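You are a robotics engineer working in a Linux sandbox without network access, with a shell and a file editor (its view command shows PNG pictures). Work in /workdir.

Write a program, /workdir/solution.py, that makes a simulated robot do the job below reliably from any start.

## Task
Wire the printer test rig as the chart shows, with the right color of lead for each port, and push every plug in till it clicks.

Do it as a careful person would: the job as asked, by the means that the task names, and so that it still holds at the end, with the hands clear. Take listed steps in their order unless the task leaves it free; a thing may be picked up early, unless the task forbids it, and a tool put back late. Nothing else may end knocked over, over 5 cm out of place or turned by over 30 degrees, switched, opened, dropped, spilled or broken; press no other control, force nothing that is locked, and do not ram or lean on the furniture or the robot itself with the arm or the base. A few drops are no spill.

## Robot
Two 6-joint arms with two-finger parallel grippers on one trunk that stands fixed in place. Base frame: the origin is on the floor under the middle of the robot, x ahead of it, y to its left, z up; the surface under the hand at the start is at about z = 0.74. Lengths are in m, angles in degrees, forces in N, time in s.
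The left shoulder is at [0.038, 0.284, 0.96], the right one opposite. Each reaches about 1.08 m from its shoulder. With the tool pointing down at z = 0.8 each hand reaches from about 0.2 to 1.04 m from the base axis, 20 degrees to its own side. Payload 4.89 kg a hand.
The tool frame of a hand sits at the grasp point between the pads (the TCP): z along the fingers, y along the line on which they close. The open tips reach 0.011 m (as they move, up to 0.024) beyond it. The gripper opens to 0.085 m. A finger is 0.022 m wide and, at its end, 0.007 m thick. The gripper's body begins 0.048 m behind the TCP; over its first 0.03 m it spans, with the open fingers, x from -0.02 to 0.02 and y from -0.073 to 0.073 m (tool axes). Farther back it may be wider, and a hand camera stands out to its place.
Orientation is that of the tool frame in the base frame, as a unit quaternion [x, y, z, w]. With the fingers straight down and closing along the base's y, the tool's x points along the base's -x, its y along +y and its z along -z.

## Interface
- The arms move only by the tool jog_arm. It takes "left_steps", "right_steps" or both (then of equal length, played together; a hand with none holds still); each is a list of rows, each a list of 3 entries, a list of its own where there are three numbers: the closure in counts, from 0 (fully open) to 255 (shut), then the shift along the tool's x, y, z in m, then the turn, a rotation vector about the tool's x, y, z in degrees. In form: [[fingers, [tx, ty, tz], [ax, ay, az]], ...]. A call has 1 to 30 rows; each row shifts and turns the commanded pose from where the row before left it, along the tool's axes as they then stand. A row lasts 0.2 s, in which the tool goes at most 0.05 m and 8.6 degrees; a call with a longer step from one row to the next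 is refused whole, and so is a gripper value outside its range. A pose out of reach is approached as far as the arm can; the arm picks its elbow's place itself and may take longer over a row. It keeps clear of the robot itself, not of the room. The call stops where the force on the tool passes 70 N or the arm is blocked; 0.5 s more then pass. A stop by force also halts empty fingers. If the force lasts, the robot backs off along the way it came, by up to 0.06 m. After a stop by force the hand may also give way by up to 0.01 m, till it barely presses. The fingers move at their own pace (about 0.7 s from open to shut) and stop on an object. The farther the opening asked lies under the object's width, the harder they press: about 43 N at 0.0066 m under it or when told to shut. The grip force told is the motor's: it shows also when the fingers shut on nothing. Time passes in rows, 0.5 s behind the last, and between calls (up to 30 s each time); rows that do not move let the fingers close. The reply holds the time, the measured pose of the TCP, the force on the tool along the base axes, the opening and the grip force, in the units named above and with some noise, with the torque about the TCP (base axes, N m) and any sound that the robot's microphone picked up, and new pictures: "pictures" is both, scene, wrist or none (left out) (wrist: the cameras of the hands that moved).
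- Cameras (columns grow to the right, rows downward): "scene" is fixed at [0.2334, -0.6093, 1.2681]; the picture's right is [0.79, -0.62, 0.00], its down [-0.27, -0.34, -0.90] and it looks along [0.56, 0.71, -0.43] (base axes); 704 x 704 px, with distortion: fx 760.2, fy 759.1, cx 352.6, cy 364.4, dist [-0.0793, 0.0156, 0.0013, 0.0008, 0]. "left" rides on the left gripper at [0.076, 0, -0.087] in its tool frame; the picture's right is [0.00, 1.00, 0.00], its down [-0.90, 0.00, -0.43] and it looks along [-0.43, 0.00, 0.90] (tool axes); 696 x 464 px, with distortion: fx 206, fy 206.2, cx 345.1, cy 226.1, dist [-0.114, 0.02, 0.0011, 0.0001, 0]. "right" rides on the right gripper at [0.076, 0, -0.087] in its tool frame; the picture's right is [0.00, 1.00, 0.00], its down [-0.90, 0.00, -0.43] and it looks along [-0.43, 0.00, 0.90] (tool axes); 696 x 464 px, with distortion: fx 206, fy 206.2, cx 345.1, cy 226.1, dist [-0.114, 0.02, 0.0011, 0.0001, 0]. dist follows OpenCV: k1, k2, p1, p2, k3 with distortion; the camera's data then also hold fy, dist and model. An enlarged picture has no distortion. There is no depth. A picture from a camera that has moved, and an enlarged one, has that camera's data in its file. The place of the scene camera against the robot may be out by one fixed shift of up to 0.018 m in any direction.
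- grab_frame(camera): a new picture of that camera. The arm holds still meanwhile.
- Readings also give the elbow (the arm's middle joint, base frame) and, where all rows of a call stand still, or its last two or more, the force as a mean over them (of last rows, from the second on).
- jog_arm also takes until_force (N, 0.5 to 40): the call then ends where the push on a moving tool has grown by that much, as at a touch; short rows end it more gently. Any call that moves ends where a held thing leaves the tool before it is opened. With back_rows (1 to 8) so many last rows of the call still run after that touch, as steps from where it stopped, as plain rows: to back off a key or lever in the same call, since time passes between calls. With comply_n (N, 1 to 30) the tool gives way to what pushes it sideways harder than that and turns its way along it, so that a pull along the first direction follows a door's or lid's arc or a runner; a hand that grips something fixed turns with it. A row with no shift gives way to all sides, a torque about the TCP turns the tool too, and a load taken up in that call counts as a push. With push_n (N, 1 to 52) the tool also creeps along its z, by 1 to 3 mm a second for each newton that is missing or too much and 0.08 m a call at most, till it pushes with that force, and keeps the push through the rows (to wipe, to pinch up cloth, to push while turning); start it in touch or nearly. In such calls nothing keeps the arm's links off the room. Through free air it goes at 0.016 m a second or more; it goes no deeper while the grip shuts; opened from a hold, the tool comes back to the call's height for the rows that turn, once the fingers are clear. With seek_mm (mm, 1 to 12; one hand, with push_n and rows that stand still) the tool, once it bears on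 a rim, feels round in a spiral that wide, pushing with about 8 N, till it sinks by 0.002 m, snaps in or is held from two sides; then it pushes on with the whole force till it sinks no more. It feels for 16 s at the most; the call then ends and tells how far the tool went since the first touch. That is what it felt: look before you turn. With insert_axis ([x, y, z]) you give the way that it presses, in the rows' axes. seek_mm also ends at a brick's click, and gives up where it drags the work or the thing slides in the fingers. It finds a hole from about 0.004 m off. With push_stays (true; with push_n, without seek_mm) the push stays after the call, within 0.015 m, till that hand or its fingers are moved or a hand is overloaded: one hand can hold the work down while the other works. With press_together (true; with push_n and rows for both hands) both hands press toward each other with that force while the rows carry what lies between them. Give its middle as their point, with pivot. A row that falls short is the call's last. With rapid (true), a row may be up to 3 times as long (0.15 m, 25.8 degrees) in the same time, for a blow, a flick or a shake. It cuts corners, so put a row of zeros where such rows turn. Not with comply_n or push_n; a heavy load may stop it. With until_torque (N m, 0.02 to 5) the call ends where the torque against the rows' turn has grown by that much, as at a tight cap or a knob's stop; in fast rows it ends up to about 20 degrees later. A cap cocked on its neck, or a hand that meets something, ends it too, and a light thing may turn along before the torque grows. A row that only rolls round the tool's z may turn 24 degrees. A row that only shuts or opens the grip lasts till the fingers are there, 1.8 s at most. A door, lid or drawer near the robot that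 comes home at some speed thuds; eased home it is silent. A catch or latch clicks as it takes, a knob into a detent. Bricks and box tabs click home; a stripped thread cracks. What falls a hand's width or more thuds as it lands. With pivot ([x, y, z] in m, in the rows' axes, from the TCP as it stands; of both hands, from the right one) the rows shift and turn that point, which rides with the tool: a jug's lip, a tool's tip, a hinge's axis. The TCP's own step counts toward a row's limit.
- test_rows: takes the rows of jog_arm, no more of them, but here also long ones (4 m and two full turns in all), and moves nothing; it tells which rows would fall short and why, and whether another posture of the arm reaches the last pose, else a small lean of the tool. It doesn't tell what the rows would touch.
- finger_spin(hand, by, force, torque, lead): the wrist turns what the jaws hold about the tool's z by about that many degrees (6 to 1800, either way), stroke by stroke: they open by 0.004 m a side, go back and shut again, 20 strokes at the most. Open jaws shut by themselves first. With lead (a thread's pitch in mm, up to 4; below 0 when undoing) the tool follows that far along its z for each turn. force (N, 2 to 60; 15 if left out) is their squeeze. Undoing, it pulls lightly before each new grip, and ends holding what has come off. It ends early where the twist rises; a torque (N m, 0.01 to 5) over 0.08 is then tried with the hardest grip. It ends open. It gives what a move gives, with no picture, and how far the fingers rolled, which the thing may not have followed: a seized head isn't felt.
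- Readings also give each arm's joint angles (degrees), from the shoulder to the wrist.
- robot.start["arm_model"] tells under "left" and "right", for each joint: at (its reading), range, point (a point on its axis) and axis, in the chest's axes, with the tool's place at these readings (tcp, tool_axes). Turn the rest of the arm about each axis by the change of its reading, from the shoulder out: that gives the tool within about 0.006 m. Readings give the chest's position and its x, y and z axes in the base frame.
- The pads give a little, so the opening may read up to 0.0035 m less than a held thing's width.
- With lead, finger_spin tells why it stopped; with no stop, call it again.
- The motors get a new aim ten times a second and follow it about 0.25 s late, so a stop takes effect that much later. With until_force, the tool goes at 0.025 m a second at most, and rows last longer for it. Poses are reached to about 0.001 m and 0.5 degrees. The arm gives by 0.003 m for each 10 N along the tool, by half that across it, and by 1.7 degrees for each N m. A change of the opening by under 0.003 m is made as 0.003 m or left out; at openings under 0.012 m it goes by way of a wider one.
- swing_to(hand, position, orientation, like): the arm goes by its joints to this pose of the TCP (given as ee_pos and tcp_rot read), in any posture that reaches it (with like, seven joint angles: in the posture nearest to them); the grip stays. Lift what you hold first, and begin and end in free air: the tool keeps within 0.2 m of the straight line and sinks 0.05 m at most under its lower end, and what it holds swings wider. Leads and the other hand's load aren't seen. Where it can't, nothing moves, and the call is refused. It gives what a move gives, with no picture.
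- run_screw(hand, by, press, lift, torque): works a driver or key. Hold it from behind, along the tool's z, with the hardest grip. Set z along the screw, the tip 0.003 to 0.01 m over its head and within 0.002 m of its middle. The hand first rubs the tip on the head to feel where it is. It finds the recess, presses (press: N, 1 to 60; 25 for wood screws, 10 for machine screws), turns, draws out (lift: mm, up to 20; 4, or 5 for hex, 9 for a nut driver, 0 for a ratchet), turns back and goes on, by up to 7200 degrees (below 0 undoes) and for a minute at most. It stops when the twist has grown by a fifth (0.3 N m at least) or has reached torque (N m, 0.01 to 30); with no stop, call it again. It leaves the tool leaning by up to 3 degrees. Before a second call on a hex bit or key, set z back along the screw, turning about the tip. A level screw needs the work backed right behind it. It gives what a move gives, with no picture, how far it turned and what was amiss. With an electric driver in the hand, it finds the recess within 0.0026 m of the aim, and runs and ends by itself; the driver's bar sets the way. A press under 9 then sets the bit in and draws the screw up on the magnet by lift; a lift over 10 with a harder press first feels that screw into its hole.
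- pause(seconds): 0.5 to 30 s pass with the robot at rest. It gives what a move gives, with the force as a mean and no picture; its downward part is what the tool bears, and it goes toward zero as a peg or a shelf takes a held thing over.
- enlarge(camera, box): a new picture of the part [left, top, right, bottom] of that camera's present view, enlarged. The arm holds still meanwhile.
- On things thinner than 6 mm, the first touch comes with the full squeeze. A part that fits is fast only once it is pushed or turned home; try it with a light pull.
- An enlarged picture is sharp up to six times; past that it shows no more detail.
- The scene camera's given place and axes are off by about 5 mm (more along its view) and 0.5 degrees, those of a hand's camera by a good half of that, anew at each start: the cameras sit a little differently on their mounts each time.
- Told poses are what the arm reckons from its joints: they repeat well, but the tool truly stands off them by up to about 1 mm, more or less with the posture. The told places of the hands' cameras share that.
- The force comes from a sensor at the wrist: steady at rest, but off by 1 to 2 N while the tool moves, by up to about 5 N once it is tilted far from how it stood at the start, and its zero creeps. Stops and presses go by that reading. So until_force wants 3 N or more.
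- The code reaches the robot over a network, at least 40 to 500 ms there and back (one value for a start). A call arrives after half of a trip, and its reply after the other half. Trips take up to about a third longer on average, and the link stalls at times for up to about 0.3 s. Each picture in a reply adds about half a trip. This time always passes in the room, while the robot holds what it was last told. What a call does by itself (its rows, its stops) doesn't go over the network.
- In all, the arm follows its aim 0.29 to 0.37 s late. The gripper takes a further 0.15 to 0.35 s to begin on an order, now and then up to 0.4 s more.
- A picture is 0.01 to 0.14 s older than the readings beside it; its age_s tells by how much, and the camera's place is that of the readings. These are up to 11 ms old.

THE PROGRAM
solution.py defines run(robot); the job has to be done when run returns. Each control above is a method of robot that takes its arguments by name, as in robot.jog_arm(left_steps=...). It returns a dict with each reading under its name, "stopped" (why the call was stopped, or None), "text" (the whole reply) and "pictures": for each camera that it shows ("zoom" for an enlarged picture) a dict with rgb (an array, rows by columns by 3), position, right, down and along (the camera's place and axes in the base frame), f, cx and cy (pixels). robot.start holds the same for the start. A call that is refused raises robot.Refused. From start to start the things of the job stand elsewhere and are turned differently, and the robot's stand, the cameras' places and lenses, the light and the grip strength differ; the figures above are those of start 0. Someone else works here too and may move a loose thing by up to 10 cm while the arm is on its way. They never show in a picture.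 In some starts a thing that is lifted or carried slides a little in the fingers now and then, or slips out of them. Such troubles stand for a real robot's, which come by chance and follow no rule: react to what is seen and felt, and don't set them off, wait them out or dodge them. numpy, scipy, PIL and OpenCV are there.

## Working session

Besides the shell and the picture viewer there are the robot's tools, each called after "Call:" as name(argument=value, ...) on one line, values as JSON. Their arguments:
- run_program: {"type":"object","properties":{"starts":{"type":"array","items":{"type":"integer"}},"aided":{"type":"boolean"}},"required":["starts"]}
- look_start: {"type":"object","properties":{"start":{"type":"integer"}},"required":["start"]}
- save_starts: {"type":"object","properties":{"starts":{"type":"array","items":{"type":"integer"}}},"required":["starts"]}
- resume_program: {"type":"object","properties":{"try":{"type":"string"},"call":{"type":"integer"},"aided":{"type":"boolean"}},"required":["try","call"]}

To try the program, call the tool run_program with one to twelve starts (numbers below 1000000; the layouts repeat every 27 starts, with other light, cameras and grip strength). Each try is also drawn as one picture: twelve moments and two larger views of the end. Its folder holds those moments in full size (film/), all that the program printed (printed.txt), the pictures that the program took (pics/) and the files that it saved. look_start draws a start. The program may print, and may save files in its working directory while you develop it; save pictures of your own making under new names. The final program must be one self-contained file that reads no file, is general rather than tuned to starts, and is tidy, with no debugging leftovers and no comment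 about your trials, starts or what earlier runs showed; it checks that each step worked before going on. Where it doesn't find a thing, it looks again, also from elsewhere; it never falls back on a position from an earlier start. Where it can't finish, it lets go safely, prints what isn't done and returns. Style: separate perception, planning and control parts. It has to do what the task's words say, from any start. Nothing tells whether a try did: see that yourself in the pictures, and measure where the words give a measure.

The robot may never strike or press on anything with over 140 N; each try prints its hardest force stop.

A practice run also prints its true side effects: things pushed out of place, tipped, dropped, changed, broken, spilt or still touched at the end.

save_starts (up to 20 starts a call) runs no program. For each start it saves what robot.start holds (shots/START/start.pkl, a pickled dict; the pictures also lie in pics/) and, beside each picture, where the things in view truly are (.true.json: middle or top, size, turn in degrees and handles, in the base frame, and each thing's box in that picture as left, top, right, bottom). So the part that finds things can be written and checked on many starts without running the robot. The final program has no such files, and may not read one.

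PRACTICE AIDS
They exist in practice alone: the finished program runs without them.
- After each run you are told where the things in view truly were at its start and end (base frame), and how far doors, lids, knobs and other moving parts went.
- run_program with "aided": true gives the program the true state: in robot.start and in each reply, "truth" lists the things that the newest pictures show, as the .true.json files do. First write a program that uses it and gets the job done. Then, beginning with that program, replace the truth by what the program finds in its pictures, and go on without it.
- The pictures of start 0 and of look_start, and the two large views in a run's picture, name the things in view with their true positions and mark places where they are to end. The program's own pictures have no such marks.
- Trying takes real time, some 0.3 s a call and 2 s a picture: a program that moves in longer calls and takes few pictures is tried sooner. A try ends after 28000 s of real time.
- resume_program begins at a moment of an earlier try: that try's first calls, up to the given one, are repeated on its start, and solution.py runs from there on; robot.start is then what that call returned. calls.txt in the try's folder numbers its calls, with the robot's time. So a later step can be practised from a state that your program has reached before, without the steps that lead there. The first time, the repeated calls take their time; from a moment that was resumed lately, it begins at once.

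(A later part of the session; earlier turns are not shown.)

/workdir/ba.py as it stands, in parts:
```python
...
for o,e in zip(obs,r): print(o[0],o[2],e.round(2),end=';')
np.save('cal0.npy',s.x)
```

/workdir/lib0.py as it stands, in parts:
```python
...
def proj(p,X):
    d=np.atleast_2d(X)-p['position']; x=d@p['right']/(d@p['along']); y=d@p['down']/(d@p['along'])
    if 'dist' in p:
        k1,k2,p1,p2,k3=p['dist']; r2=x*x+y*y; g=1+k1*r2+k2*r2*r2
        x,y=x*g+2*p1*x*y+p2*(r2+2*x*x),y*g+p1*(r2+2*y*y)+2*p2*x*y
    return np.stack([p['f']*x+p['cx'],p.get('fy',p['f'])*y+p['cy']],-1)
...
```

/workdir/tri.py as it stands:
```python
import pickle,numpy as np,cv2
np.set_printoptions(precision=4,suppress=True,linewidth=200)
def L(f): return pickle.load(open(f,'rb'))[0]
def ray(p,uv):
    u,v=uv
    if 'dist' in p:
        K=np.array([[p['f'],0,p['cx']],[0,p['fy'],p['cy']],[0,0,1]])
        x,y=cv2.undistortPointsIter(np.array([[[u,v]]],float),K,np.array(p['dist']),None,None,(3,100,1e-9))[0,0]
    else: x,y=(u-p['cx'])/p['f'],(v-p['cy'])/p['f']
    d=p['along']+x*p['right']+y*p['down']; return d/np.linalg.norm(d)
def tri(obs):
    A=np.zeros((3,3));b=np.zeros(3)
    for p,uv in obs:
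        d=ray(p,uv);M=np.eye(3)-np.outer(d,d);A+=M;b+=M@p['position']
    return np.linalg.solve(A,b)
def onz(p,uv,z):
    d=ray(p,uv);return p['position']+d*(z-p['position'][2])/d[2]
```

View /workdir/v/a.jpg

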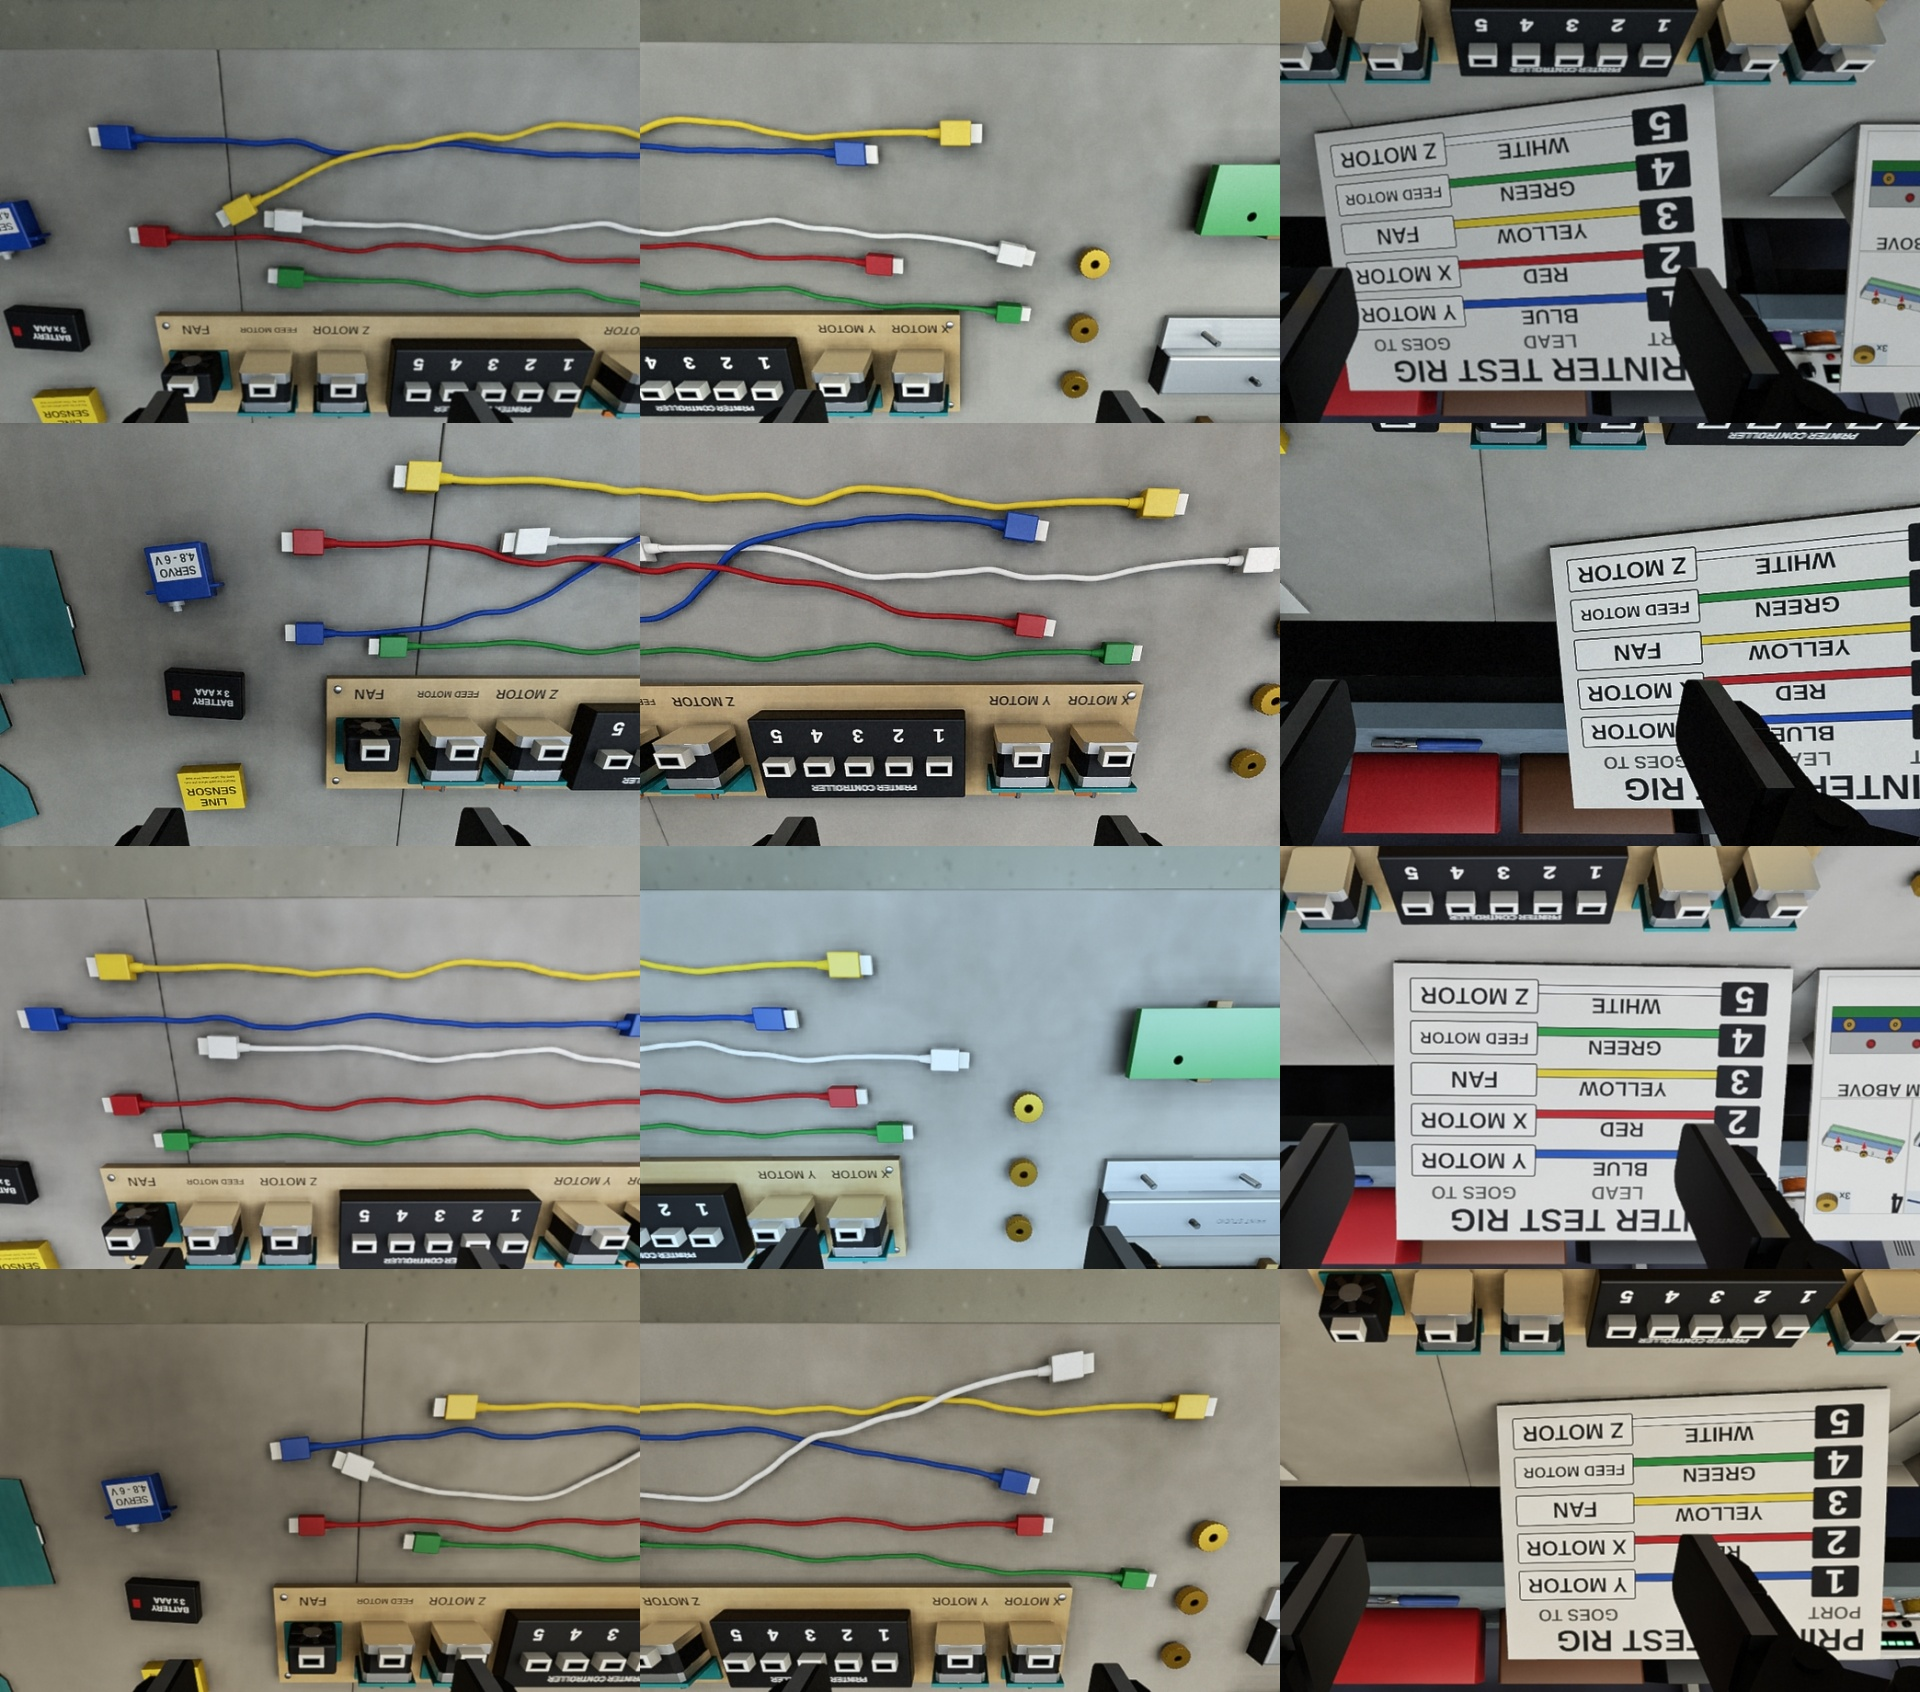

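```bash
cd /workdir; cat > meas.py <<'E'
from tri import *
from lib0 import proj
from scipy.spatial.transform import Rotation as Rot
x=np.load('cal0.npy')
def cam(p):
    Rc=np.stack([p['right'],p['down'],p['along']],1); R2=Rc@Rot.from_rotvec(x[3:6]).as_matrix()
    return dict(p,position=p['position']+Rc@x[:3],right=R2[:,0],down=R2[:,1],along=R2[:,2])
def rect(p,z,xr,yr,res=0.0004):
    xs=np.arange(xr[1],xr[0],-res); ys=np.arange(yr[1],yr[0],-res)
    X,Y=np.meshgrid(xs,ys,indexing='ij')
    uv=proj(cam(p),np.stack([X.ravel()+.8946,Y.ravel()+.0401,np.full(X.size,z+.74)],1)).reshape(*X.shape,2).astype(np.float32)
    im=cv2.remap(p['rgb'][:,:,::-1].copy(),uv[...,0],uv[...,1],cv2.INTER_LINEAR)
    for v in np.arange(np.ceil(xr[0]*50)/50,xr[1],.02):
        r=int((xr[1]-v)/res); cv2.line(im,(0,r),(im.shape[1],r),(255,0,255),1); cv2.putText(im,'%d'%round(v*1000),(0,r),0,.4,(0,0,255))
    for v in np.arange(np.ceil(yr[0]*50)/50,yr[1],.02):
        r=int((yr[1]-v)/res); cv2.line(im,(r,0),(r,im.shape[0]),(255,0,255),1); cv2.putText(im,'%d'%round(v*1000),(r,12),0,.4,(0,0,255))
    return im
a1=L('runs/003_start0/a1.pkl')
cv2.imwrite('v/a.png',np.vstack([rect(a1,z,(-.075,.05),(-.32,.26)) for z in (0.012,0.036,0.054)]))
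E
python3 meas.py
```

```text
(no output)
```

View /workdir/v/a.png

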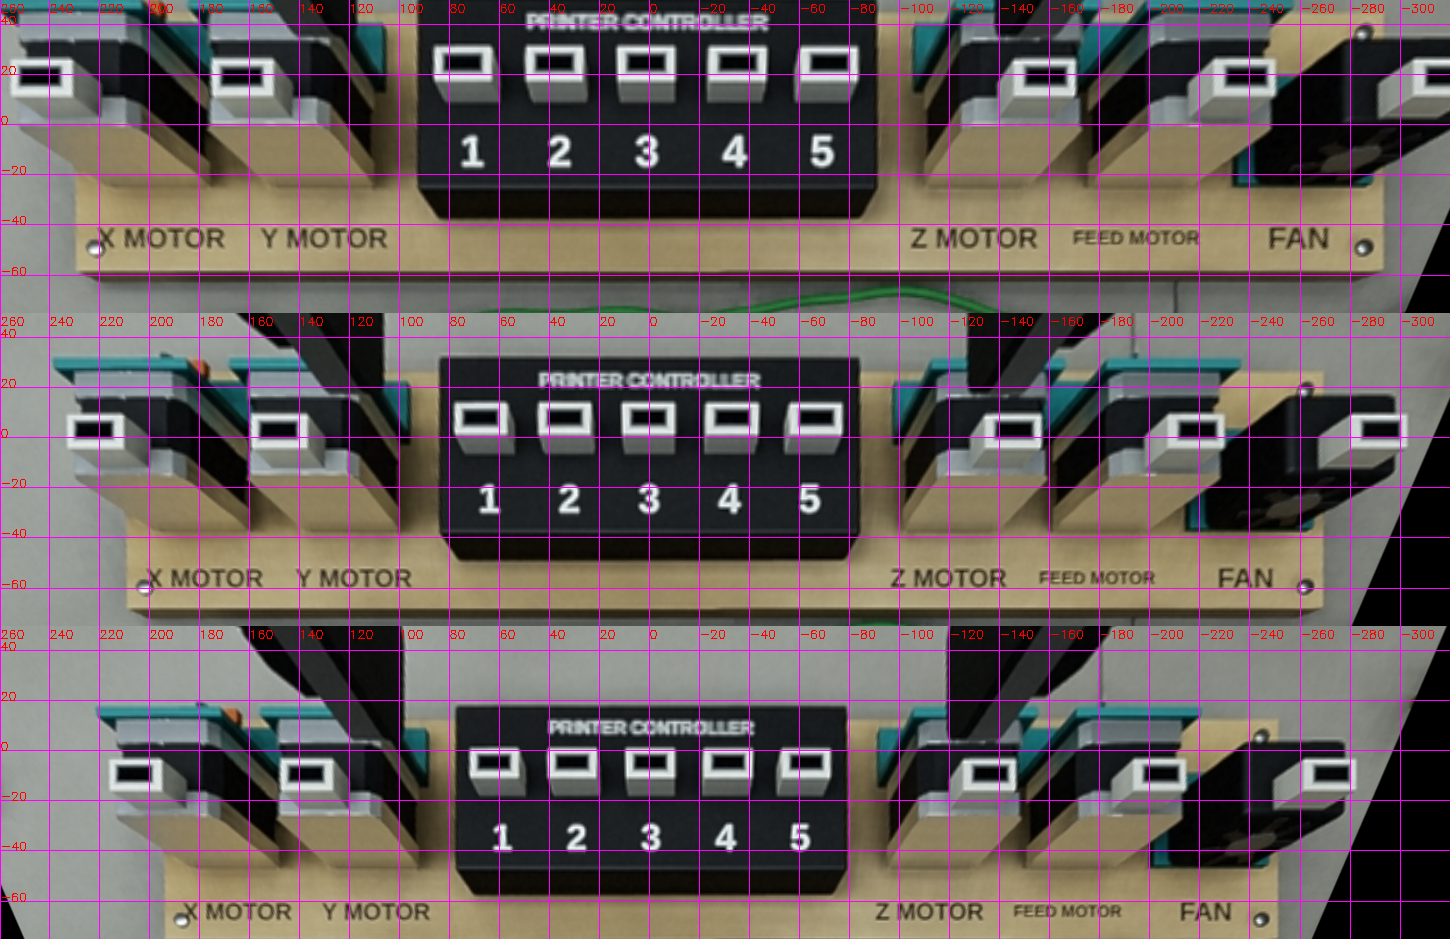

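```bash
cd /workdir; ls; ls runs | head -50; cat lib1.py; cat lib0.py; cat tri.py; cat mont.py
```

```text
ba.py
cal0.npy
lib0.py
lib1.py
meas.py
mont.py
pics
runs
shots
solution.py
start0
tri.py
v
003_start0
004_start0
005_start0
006_start0
007_start1
007_start10
007_start11
007_start12
007_start2
007_start3
007_start4
007_start5
007_start6
007_start7
007_start8
007_start9
import numpy as np, cv2, pickle, time
from scipy.spatial.transform import Rotation as Rot
np.set_printoptions(precision=4,suppress=True,linewidth=200)
DOWN=np.array([[-1.,0,0],[0,1,0],[0,0,-1]])
def Rz(a): return Rot.from_euler('z',a,degrees=True).as_matrix()
def Ry(a): return Rot.from_euler('y',a,degrees=True).as_matrix()
def Rx(a): return Rot.from_euler('x',a,degrees=True).as_matrix()
class R:
    def __init__(s,robot):
        s.r=robot; s.last=robot.start; s.g={'left':0,'right':0}; s.n=0
    def pose(s,h):
        return np.array(s.last[h+'_ee_pos']),Rot.from_quat(s.last[h+'_tcp_rot']).as_matrix()
    def rows(s,h,p,Rm,step=0.04,ang=8,p0=None,R0=None):
        if p0 is None: p0,R0=s.pose(h)
        rv=Rot.from_matrix(R0.T@Rm).as_rotvec(degrees=True)
        n=max(1,int(np.ceil(max(np.linalg.norm(p-p0)/step,np.linalg.norm(rv)/ang))))
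        out=[]
        for i in range(n):
            Ri=R0@Rot.from_rotvec(rv*i/n,degrees=True).as_matrix()
            out.append([s.g[h],(Ri.T@(p-p0)/n).tolist(),(rv/n).tolist()])
        return out
    def jog(s,h,rows,**k):
        s.last=s.r.jog_arm(**{h+'_steps':rows},**k); return s.last
    def go(s,h,p,Rm,step=0.04,ang=8,**k):
        p=np.array(p,float)
        rows=s.rows(h,p,Rm,step,ang)
        for i in range(0,len(rows),30):
            s.jog(h,rows[i:i+30],**k)
            if s.last['stopped']: print('STOP',s.last['stopped']); break
        q,Q=s.pose(h)
        print('go',h,p,'err',q-p,np.linalg.norm(Rot.from_matrix(Q.T@Rm).as_rotvec(degrees=True)).round(2),'t',s.last['time'],'F',s.last[h+'_wrist_force'],'J',s.last[h+'_joint angles'])
    def grip(s,h,g):
        s.g[h]=g; s.jog(h,[[g,[0,0,0],[0,0,0]]]); print('grip',g,s.last[h+'_opening'],s.last[h+'_gripper_force'])
    def pic(s,cam,name,box=None):
        r=s.r.grab_frame(camera=cam) if box is None else s.r.enlarge(camera=cam,box=box)
        p=r['pictures'][cam if box is None else 'zoom']
        cv2.imwrite(name+'.png',p['rgb'][:,:,::-1]); pickle.dump((p,{k:v for k,v in s.last.items() if k!='pictures'}),open(name+'.pkl','wb'))
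        pass
        return p
def proj(p,X):
    d=np.atleast_2d(X)-p['position']; x=d@p['right']/(d@p['along']); y=d@p['down']/(d@p['along'])
    if 'dist' in p:
        k1,k2,p1,p2,k3=p['dist']; r2=x*x+y*y; g=1+k1*r2+k2*r2*r2
        x,y=x*g+2*p1*x*y+p2*(r2+2*x*x),y*g+p1*(r2+2*y*y)+2*p2*x*y
    return np.stack([p['f']*x+p['cx'],p.get('fy',p['f'])*y+p['cy']],-1)
def zoom(s,cam,name,X,half):
    p=s.r.grab_frame(camera=cam)['pictures'][cam]
    u,v=proj(p,np.array(X))[0]
    h,w=p['rgb'].shape[:2]; hw=half; hh=half*h/w
    u=np.clip(u,hw,w-hw); v=np.clip(v,hh,h-hh)
    return s.pic(cam,name,[int(u-hw),int(v-hh),int(u+hw),int(v+hh)])
R.zoom=zoom
def camaim(X,Rm,dist):
    along=Rm@np.array([-0.43,0,0.903]); return np.array(X)-along*dist-Rm@np.array([0.076,0,-0.087])
def tool_for(o,a,n,phi=45,sa=-0.012,sn=-0.005):
    s,c=np.sin(np.radians(phi)),np.cos(np.radians(phi))
    z=s*a-c*n; x=c*a+s*n; Rm=np.stack([x,np.cross(z,x),z],1)
    return o+sa*a+sn*n-0.024*z+0.011*x,Rm
UP=np.array([0,0,1.])
def still(s,h,n=2): s.jog(h,[[s.g[h],[0,0,0],[0,0,0]]]*n)
R.still=still
class B(R):
    def __init__(s,robot):
        super().__init__(robot); s.cmd={h:s.pose(h) for h in ('left','right')}
    def sync(s,*hs):
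        s.last=s.r.pause(seconds=0.6)
        for h in hs:
            p,Q=s.pose(h); c,C=s.cmd[h]
            print('  sync',h,p-c,Rot.from_matrix(C.T@Q).as_rotvec(degrees=True).round(2))
            s.cmd[h]=(p,Q)
    def mv(s,step=0.03,ang=7,opts={},**goal):
        n=1
        for h,(p,Q) in goal.items():
            c,C=s.cmd[h]; rv=Rot.from_matrix(C.T@Q).as_rotvec(degrees=True)
            n=max(n,int(np.ceil(max(np.linalg.norm(p-c)/step,np.linalg.norm(rv)/ang))))
        rows={}
        for h,(p,Q) in goal.items():
            c,C=s.cmd[h]; rv=Rot.from_matrix(C.T@Q).as_rotvec(degrees=True)
            rows[h]=[[s.g[h],((C@Rot.from_rotvec(rv*i/n,degrees=True).as_matrix()).T@(p-c)/n).tolist(),(rv/n).tolist()] for i in range(n)]
        for i in range(0,n,30):
            s.last=s.r.jog_arm(**{h+'_steps':v[i:i+30] for h,v in rows.items()},**opts)
            if s.last['stopped']: break
        for h,(p,Q) in goal.items():
            q,QQ=s.pose(h)
            print('mv',h,np.array(p),'err',q-p,np.linalg.norm(Rot.from_matrix(QQ.T@Q).as_rotvec(degrees=True)).round(2),'t',s.last['time'],'F',s.last[h+'_wrist_force'],'J',s.last[h+'_joint angles'],s.last[h+'_opening'])
            s.cmd[h]=(np.array(p),Q)
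        if s.last['stopped']: print('STOP',s.last['stopped']); s.sync(*goal)
def extra(rep): return [l for l in rep['text'].split('\n') if not l.startswith(('left','right','chest','time'))]
def tile(s,h,name,pts):
    p=dict(s.r.start['pictures'][h]); P,Q=s.pose(h)
    Q0=Rot.from_quat(s.r.start[h+'_tcp_rot']).as_matrix(); P0=np.array(s.r.start[h+'_ee_pos'])
    T=Q@Q0.T
    p.update(position=P+T@(p['position']-P0),right=T@p['right'],down=T@p['down'],along=T@p['along'])
    uv=proj(p,np.array(pts)); lo=np.maximum(uv.min(0),0); hi=np.minimum(uv.max(0),[695,463])
    rep=s.r.enlarge(camera=h,box=[int(lo[0]),int(lo[1]),int(hi[0]),int(hi[1])]); z=rep['pictures']['zoom']
    cv2.imwrite(name+'.png',z['rgb'][:,:,::-1]); pickle.dump((z,{k:v for k,v in s.last.items() if k!='pictures'},rep.get('truth')),open(name+'.pkl','wb'))
    return z
B.tile=tile
import numpy as np, cv2, pickle, time
from scipy.spatial.transform import Rotation as Rot
np.set_printoptions(precision=4,suppress=True,linewidth=200)
DOWN=np.array([[-1.,0,0],[0,1,0],[0,0,-1]])
def Rz(a): return Rot.from_euler('z',a,degrees=True).as_matrix()
def Ry(a): return Rot.from_euler('y',a,degrees=True).as_matrix()
def Rx(a): return Rot.from_euler('x',a,degrees=True).as_matrix()
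class R:
    def __init__(s,robot):
        s.r=robot; s.last=robot.start; s.g={'left':0,'right':0}; s.n=0
    def pose(s,h):
        return np.array(s.last[h+'_ee_pos']),Rot.from_quat(s.last[h+'_tcp_rot']).as_matrix()
    def rows(s,h,p,Rm,step=0.04,ang=8,p0=None,R0=None):
        if p0 is None: p0,R0=s.pose(h)
        rv=Rot.from_matrix(R0.T@Rm).as_rotvec(degrees=True)
        n=max(1,int(np.ceil(max(np.linalg.norm(p-p0)/step,np.linalg.norm(rv)/ang))))
        out=[]
        for i in range(n):
            Ri=R0@Rot.from_rotvec(rv*i/n,degrees=True).as_matrix()
            out.append([s.g[h],(Ri.T@(p-p0)/n).tolist(),(rv/n).tolist()])
        return out
    def jog(s,h,rows,**k):
        s.last=s.r.jog_arm(**{h+'_steps':rows},**k); return s.last
    def go(s,h,p,Rm,step=0.04,ang=8,**k):
        p=np.array(p,float)
        rows=s.rows(h,p,Rm,step,ang)
        for i in range(0,len(rows),30):
            s.jog(h,rows[i:i+30],**k)
            if s.last['stopped']: print('STOP',s.last['stopped']); break
        q,Q=s.pose(h)
        print('go',h,p,'err',q-p,np.linalg.norm(Rot.from_matrix(Q.T@Rm).as_rotvec(degrees=True)).round(2),'t',s.last['time'],'F',s.last[h+'_wrist_force'],'J',s.last[h+'_joint angles'])
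    def grip(s,h,g):
        s.g[h]=g; s.jog(h,[[g,[0,0,0],[0,0,0]]]); print('grip',g,s.last[h+'_opening'],s.last[h+'_gripper_force'])
    def pic(s,cam,name,box=None):
        r=s.r.grab_frame(camera=cam) if box is None else s.r.enlarge(camera=cam,box=box)
        p=r['pictures'][cam if box is None else 'zoom']
        cv2.imwrite(name+'.png',p['rgb'][:,:,::-1]); pickle.dump((p,{k:v for k,v in s.last.items() if k!='pictures'}),open(name+'.pkl','wb'))
        pass
        return p
def proj(p,X):
    d=np.atleast_2d(X)-p['position']; x=d@p['right']/(d@p['along']); y=d@p['down']/(d@p['along'])
    if 'dist' in p:
        k1,k2,p1,p2,k3=p['dist']; r2=x*x+y*y; g=1+k1*r2+k2*r2*r2
        x,y=x*g+2*p1*x*y+p2*(r2+2*x*x),y*g+p1*(r2+2*y*y)+2*p2*x*y
    return np.stack([p['f']*x+p['cx'],p.get('fy',p['f'])*y+p['cy']],-1)
def zoom(s,cam,name,X,half):
    p=s.r.grab_frame(camera=cam)['pictures'][cam]
    u,v=proj(p,np.array(X))[0]
    h,w=p['rgb'].shape[:2]; hw=half; hh=half*h/w
    u=np.clip(u,hw,w-hw); v=np.clip(v,hh,h-hh)
    return s.pic(cam,name,[int(u-hw),int(v-hh),int(u+hw),int(v+hh)])
R.zoom=zoom
def camaim(X,Rm,dist):
    along=Rm@np.array([-0.43,0,0.903]); return np.array(X)-along*dist-Rm@np.array([0.076,0,-0.087])
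def tool_for(o,a,n,phi=45,sa=-0.012,sn=-0.005):
    s,c=np.sin(np.radians(phi)),np.cos(np.radians(phi))
    z=s*a-c*n; x=c*a+s*n; Rm=np.stack([x,np.cross(z,x),z],1)
    return o+sa*a+sn*n-0.024*z+0.011*x,Rm
UP=np.array([0,0,1.])
def still(s,h,n=2): s.jog(h,[[s.g[h],[0,0,0],[0,0,0]]]*n)
R.still=still
import pickle,numpy as np,cv2
np.set_printoptions(precision=4,suppress=True,linewidth=200)
def L(f): return pickle.load(open(f,'rb'))[0]
def ray(p,uv):
    u,v=uv
    if 'dist' in p:
        K=np.array([[p['f'],0,p['cx']],[0,p['fy'],p['cy']],[0,0,1]])
        x,y=cv2.undistortPointsIter(np.array([[[u,v]]],float),K,np.array(p['dist']),None,None,(3,100,1e-9))[0,0]
    else: x,y=(u-p['cx'])/p['f'],(v-p['cy'])/p['f']
    d=p['along']+x*p['right']+y*p['down']; return d/np.linalg.norm(d)
def tri(obs):
    A=np.zeros((3,3));b=np.zeros(3)
    for p,uv in obs:
        d=ray(p,uv);M=np.eye(3)-np.outer(d,d);A+=M;b+=M@p['position']
    return np.linalg.solve(A,b)
def onz(p,uv,z):
    d=ray(p,uv);return p['position']+d*(z-p['position'][2])/d[2]
import sys,cv2,numpy as np
def mont(ims,cols,size=None,labels=None):
    out=[]
    for i,im in enumerate(ims):
        if isinstance(im,str): im=cv2.imread(im)
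        if size: im=cv2.resize(im,size,interpolation=cv2.INTER_AREA if size[0]<im.shape[1] else cv2.INTER_CUBIC)
        im=im.copy()
        if labels: cv2.putText(im,str(labels[i]),(5,22),0,0.7,(255,0,255),2)
        out.append(im)
    while len(out)%cols: out.append(np.zeros_like(out[0]))
    return np.vstack([np.hstack(out[i:i+cols]) for i in range(0,len(out),cols)])
```

```bash
cd /workdir; cat ba.py; cat solution.py; ls runs/006_start0 runs/007_start1 shots/0; cat runs/006_start0/calls.txt | head -60
```

```text
from tri import *
from scipy.optimize import least_squares
from scipy.spatial.transform import Rotation as Rot
from lib0 import proj
d='runs/004_start0/'
def holes(p):
    g=cv2.cvtColor(p['rgb'],cv2.COLOR_RGB2GRAY); g=cv2.resize(g,None,fx=4,fy=4,interpolation=cv2.INTER_CUBIC)
    m=(g>105).astype(np.uint8)
    cs,h=cv2.findContours(m,cv2.RETR_CCOMP,cv2.CHAIN_APPROX_NONE); out=[]
    for c,hh in zip(cs,h[0]):
        if hh[3]<0 or not 1500<cv2.contourArea(c)<40000: continue
        q=cv2.approxPolyDP(c,0.025*cv2.arcLength(c,True),True)
        if len(q)!=4 or cv2.contourArea(q)<0.85*cv2.contourArea(c): continue
        q=q[:,0].astype(float); c=c[:,0].astype(float); ls=[]
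        for i in range(4):
            a,b=q[i],q[(i+1)%4]; t=(c-a)@(b-a)/((b-a)@(b-a)); dd=np.abs((c-a)@np.array([(b-a)[1],-(b-a)[0]]))/np.linalg.norm(b-a)
            s=c[(t>.2)&(t<.8)&(dd<6)]; vx,vy,x0,y0=cv2.fitLine(s.astype(np.float32),cv2.DIST_L2,0,.01,.01)[:,0]
            ls.append(np.cross([x0,y0,1],[x0+vx,y0+vy,1]))
        q=np.array([np.cross(ls[i-1],ls[i]) for i in range(4)]); q=q[:,:2]/q[:,2:]
        out.append((q+.5)/4-.5)
    return out
S=np.array([[.88,.23,.806],[.88,.166,.806]]+[[.895,.104-.032*i,.79] for i in range(5)]+[[.88,-.09,.806],[.88,-.155,.806],[.88,-.22,.806]])
obs=[]
for k in range(10):
    p=L(d+f'v{k}.pkl')
    for q in holes(p):
        for j in range(10):
            W=np.array([onz(p,uv,S[j,2]) for uv in q]); c=W.mean(0)
            if np.linalg.norm(c-S[j])<0.017 and 0.01<np.ptp(W[:,1])<0.018:
                sg=np.sign(W-c)[:,:2]
                if abs(sg.sum(0)).sum()==0: obs.append((k,p,j,q,sg))
print([(o[0],o[2]) for o in obs])
def cam(p,x):
    Rc=np.stack([p['right'],p['down'],p['along']],1); R2=Rc@Rot.from_rotvec(x[3:6]).as_matrix()
    return dict(p,position=p['position']+Rc@x[:3],right=R2[:,0],down=R2[:,1],along=R2[:,2])
def res(x):
    P=x[9:].reshape(10,3); r=[x[:3]/0.003*.5,x[3:6]/0.005*.5,(P-S).ravel()]
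    for k,p,j,q,sg in obs:
        o=sg*x[6:8]/2; c,s=np.cos(x[8]),np.sin(x[8]); o=o@np.array([[c,s],[-s,c]])
        r.append((proj(cam(p,x),P[j]+np.c_[o,np.zeros(4)])-q).ravel())
    return np.concatenate(r)
s=least_squares(res,np.r_[np.zeros(6),.006,.013,0,S.ravel()],x_scale=1e-3,loss='soft_l1')
print(s.x[:9],np.std(res(s.x)));print(s.x[9:].reshape(10,3))
r=res(s.x)[36:].reshape(-1,4,2).mean(1)
for o,e in zip(obs,r): print(o[0],o[2],e.round(2),end=';')
np.save('cal0.npy',s.x)
import numpy as np, cv2, pickle, time
from scipy.spatial.transform import Rotation as Rot
np.set_printoptions(precision=4,suppress=True,linewidth=200)
DOWN=np.array([[-1.,0,0],[0,1,0],[0,0,-1]])
def Rz(a): return Rot.from_euler('z',a,degrees=True).as_matrix()
def Ry(a): return Rot.from_euler('y',a,degrees=True).as_matrix()
def Rx(a): return Rot.from_euler('x',a,degrees=True).as_matrix()
class R:
    def __init__(s,robot):
        s.r=robot; s.last=robot.start; s.g={'left':0,'right':0}; s.n=0
    def pose(s,h):
        return np.array(s.last[h+'_ee_pos']),Rot.from_quat(s.last[h+'_tcp_rot']).as_matrix()
    def rows(s,h,p,Rm,step=0.04,ang=8,p0=None,R0=None):
        if p0 is None: p0,R0=s.pose(h)
        rv=Rot.from_matrix(R0.T@Rm).as_rotvec(degrees=True)
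        n=max(1,int(np.ceil(max(np.linalg.norm(p-p0)/step,np.linalg.norm(rv)/ang))))
        out=[]
        for i in range(n):
            Ri=R0@Rot.from_rotvec(rv*i/n,degrees=True).as_matrix()
            out.append([s.g[h],(Ri.T@(p-p0)/n).tolist(),(rv/n).tolist()])
        return out
    def jog(s,h,rows,**k):
        s.last=s.r.jog_arm(**{h+'_steps':rows},**k); return s.last
    def go(s,h,p,Rm,step=0.04,ang=8,**k):
        p=np.array(p,float)
        rows=s.rows(h,p,Rm,step,ang)
        for i in range(0,len(rows),30):
            s.jog(h,rows[i:i+30],**k)
            if s.last['stopped']: print('STOP',s.last['stopped']); break
        q,Q=s.pose(h)
        print('go',h,p,'err',q-p,np.linalg.norm(Rot.from_matrix(Q.T@Rm).as_rotvec(degrees=True)).round(2),'t',s.last['time'],'F',s.last[h+'_wrist_force'],'J',s.last[h+'_joint angles'])
    def grip(s,h,g):
        s.g[h]=g; s.jog(h,[[g,[0,0,0],[0,0,0]]]); print('grip',g,s.last[h+'_opening'],s.last[h+'_gripper_force'])
    def pic(s,cam,name,box=None):
        r=s.r.grab_frame(camera=cam) if box is None else s.r.enlarge(camera=cam,box=box)
        p=r['pictures'][cam if box is None else 'zoom']
        cv2.imwrite(name+'.png',p['rgb'][:,:,::-1]); pickle.dump((p,{k:v for k,v in s.last.items() if k!='pictures'}),open(name+'.pkl','wb'))
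        pass
        return p
def proj(p,X):
    d=np.atleast_2d(X)-p['position']; x=d@p['right']/(d@p['along']); y=d@p['down']/(d@p['along'])
    if 'dist' in p:
        k1,k2,p1,p2,k3=p['dist']; r2=x*x+y*y; g=1+k1*r2+k2*r2*r2
        x,y=x*g+2*p1*x*y+p2*(r2+2*x*x),y*g+p1*(r2+2*y*y)+2*p2*x*y
    return np.stack([p['f']*x+p['cx'],p.get('fy',p['f'])*y+p['cy']],-1)
def zoom(s,cam,name,X,half):
    p=s.r.grab_frame(camera=cam)['pictures'][cam]
    u,v=proj(p,np.array(X))[0]
    h,w=p['rgb'].shape[:2]; hw=half; hh=half*h/w
    u=np.clip(u,hw,w-hw); v=np.clip(v,hh,h-hh)
    return s.pic(cam,name,[int(u-hw),int(v-hh),int(u+hw),int(v+hh)])
R.zoom=zoom
def camaim(X,Rm,dist):
    along=Rm@np.array([-0.43,0,0.903]); return np.array(X)-along*dist-Rm@np.array([0.076,0,-0.087])
def tool_for(o,a,n,phi=45,sa=-0.012,sn=-0.005):
    s,c=np.sin(np.radians(phi)),np.cos(np.radians(phi))
    z=s*a-c*n; x=c*a+s*n; Rm=np.stack([x,np.cross(z,x),z],1)
    return o+sa*a+sn*n-0.024*z+0.011*x,Rm
UP=np.array([0,0,1.])
def still(s,h,n=2): s.jog(h,[[s.g[h],[0,0,0],[0,0,0]]]*n)
R.still=still
class B(R):
    def __init__(s,robot):
        super().__init__(robot); s.cmd={h:s.pose(h) for h in ('left','right')}
    def sync(s,*hs):
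        s.last=s.r.pause(seconds=0.6)
        for h in hs:
            p,Q=s.pose(h); c,C=s.cmd[h]
            print('  sync',h,p-c,Rot.from_matrix(C.T@Q).as_rotvec(degrees=True).round(2))
            s.cmd[h]=(p,Q)
    def mv(s,step=0.03,ang=7,opts={},**goal):
        n=1
        for h,(p,Q) in goal.items():
            c,C=s.cmd[h]; rv=Rot.from_matrix(C.T@Q).as_rotvec(degrees=True)
            n=max(n,int(np.ceil(max(np.linalg.norm(p-c)/step,np.linalg.norm(rv)/ang))))
        rows={}
        for h,(p,Q) in goal.items():
            c,C=s.cmd[h]; rv=Rot.from_matrix(C.T@Q).as_rotvec(degrees=True)
            rows[h]=[[s.g[h],((C@Rot.from_rotvec(rv*i/n,degrees=True).as_matrix()).T@(p-c)/n).tolist(),(rv/n).tolist()] for i in range(n)]
        for i in range(0,n,30):
            s.last=s.r.jog_arm(**{h+'_steps':v[i:i+30] for h,v in rows.items()},**opts)
            if s.last['stopped']: break
        for h,(p,Q) in goal.items():
            q,QQ=s.pose(h)
            print('mv',h,np.array(p),'err',q-p,np.linalg.norm(Rot.from_matrix(QQ.T@Q).as_rotvec(degrees=True)).round(2),'t',s.last['time'],'F',s.last[h+'_wrist_force'],'J',s.last[h+'_joint angles'],s.last[h+'_opening'])
            s.cmd[h]=(np.array(p),Q)
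        if s.last['stopped']: print('STOP',s.last['stopped']); s.sync(*goal)
def extra(rep): return [l for l in rep['text'].split('\n') if not l.startswith(('left','right','chest','time'))]
def tile(s,h,name,pts):
    p=dict(s.r.start['pictures'][h]); P,Q=s.pose(h)
    Q0=Rot.from_quat(s.r.start[h+'_tcp_rot']).as_matrix(); P0=np.array(s.r.start[h+'_ee_pos'])
    T=Q@Q0.T
    p.update(position=P+T@(p['position']-P0),right=T@p['right'],down=T@p['down'],along=T@p['along'])
    uv=proj(p,np.array(pts)); lo=np.maximum(uv.min(0),0); hi=np.minimum(uv.max(0),[695,463])
    rep=s.r.enlarge(camera=h,box=[int(lo[0]),int(lo[1]),int(hi[0]),int(hi[1])]); z=rep['pictures']['zoom']
    cv2.imwrite(name+'.png',z['rgb'][:,:,::-1]); pickle.dump((z,{k:v for k,v in s.last.items() if k!='pictures'},rep.get('truth')),open(name+'.pkl','wb'))
    return z
B.tile=tile
def run(robot):
    r=B(robot)
    r.mv(left=([0.78,0.22,0.97],DOWN),right=([0.78,-0.16,0.97],DOWN),step=0.04)
    r.sync('left','right')
    for h,y in (('left',0.22),('right',-0.16)):
        r.tile(h,'o'+h,[[x,y+d,0.74] for x in (0.62,0.95) for d in (-0.21,0.21)])
    Rm=Ry(-40)@DOWN
    r.mv(left=([0.74,0.22,1.0],Rm),right=([0.74,-0.05,1.0],Rm),step=0.04)
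    r.sync('left','right')
    r.tile('right','chart',[[x,0.02+d,z] for x,z in ((0.93,0.74),(1.08,1.0)) for d in (-0.27,0.27)])
    r.pic('left','wide')
runs/006_start0:
calls.txt
end.pkl
end.png
film
film.png
o0.pkl
o0.png
o1.pkl
o1.png
o2.pkl
o2.png
o3.pkl
o3.png
o4.pkl
o4.png
o5.pkl
o5.png
p0b.pkl
p0b.png
p0c.pkl
p0c.png
p0g.pkl
p0g.png
p0lefta.pkl
p0lefta.png
p0leftd.pkl
p0leftd.png
p0leftf.pkl
p0leftf.png
p0righta.pkl
p0righta.png
p0rightd.pkl
p0rightd.png
p0rightf.pkl
p0rightf.png
p1b.pkl
p1b.png
p1c.pkl
p1c.png
p1g.pkl
p1g.png
p1lefta.pkl
p1lefta.png
p1leftd.pkl
p1leftd.png
p1leftf.pkl
p1leftf.png
p1righta.pkl
p1righta.png
p1rightd.pkl
p1rightd.png
p1rightf.pkl
p1rightf.png
p2b.pkl
p2b.png
p2c.pkl
p2c.png
p2g.pkl
p2g.png
p2lefta.pkl
p2lefta.png
p2leftd.pkl
p2leftd.png
p2leftf.pkl
p2leftf.png
p2righta.pkl
p2righta.png
p2rightd.pkl
p2rightd.png
p2rightf.pkl
p2rightf.png
p3b.pkl
p3b.png
p3c.pkl
p3c.png
p3g.pkl
p3g.png
p3lefta.pkl
p3lefta.png
p3leftd.pkl
p3leftd.png
p3leftf.pkl
p3leftf.png
p3righta.pkl
p3righta.png
p3rightd.pkl
p3rightd.png
p3rightf.pkl
p3rightf.png
p4b.pkl
p4b.png
p4c.pkl
p4c.png
p4g.pkl
p4g.png
p4lefta.pkl
p4lefta.png
p4leftd.pkl
p4leftd.png
p4leftf.pkl
p4leftf.png
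p4righta.pkl
p4righta.png
p4rightd.pkl
p4rightd.png
p4rightf.pkl
p4rightf.png
pics
printed.txt
solution.py

runs/007_start1:
calls.txt
chart.pkl
chart.png
film
film.png
oleft.pkl
oleft.png
oright.pkl
oright.png
pics
printed.txt
solution.py
wide.pkl
wide.png

shots/0:
pics
start.pkl
1 2.5 s jog_arm
2 2.6 s enlarge
3 2.7 s grab_frame
4 6.4 s jog_arm
5 7.7 s jog_arm
6 8.9 s pause
7 10.4 s jog_arm
8 11.8 s jog_arm
9 13.1 s jog_arm
10 15.2 s jog_arm
11 15.2 s grab_frame
12 15.4 s enlarge
13 15.5 s grab_frame
14 19.1 s jog_arm
15 20.4 s jog_arm
16 21.5 s pause
17 23.0 s jog_arm
18 24.3 s jog_arm
19 25.5 s jog_arm
20 27.6 s jog_arm
21 27.7 s grab_frame
22 27.8 s enlarge
23 30.8 s jog_arm
24 30.8 s grab_frame
25 30.9 s enlarge
26 34.3 s jog_arm
27 34.4 s grab_frame
28 34.5 s enlarge
29 36.6 s jog_arm
30 38.9 s jog_arm
31 40.1 s pause
32 41.0 s jog_arm
33 41.0 s grab_frame
34 41.1 s enlarge
35 50.5 s jog_arm
36 51.7 s pause
37 51.8 s grab_frame
38 51.9 s enlarge
39 53.2 s jog_arm
40 54.4 s pause
41 55.9 s jog_arm
42 57.8 s jog_arm
43 60.6 s jog_arm
44 61.7 s jog_arm
45 63.6 s jog_arm
46 64.7 s pause
47 65.6 s jog_arm
48 65.7 s grab_frame
49 65.8 s enlarge
50 70.3 s jog_arm
51 71.5 s pause
52 71.6 s grab_frame
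53 71.7 s enlarge
54 73.0 s jog_arm
55 74.2 s pause
56 75.7 s jog_arm
57 77.5 s jog_arm
58 79.4 s jog_arm
59 79.4 s grab_frame
60 81.8 s jog_arm
```

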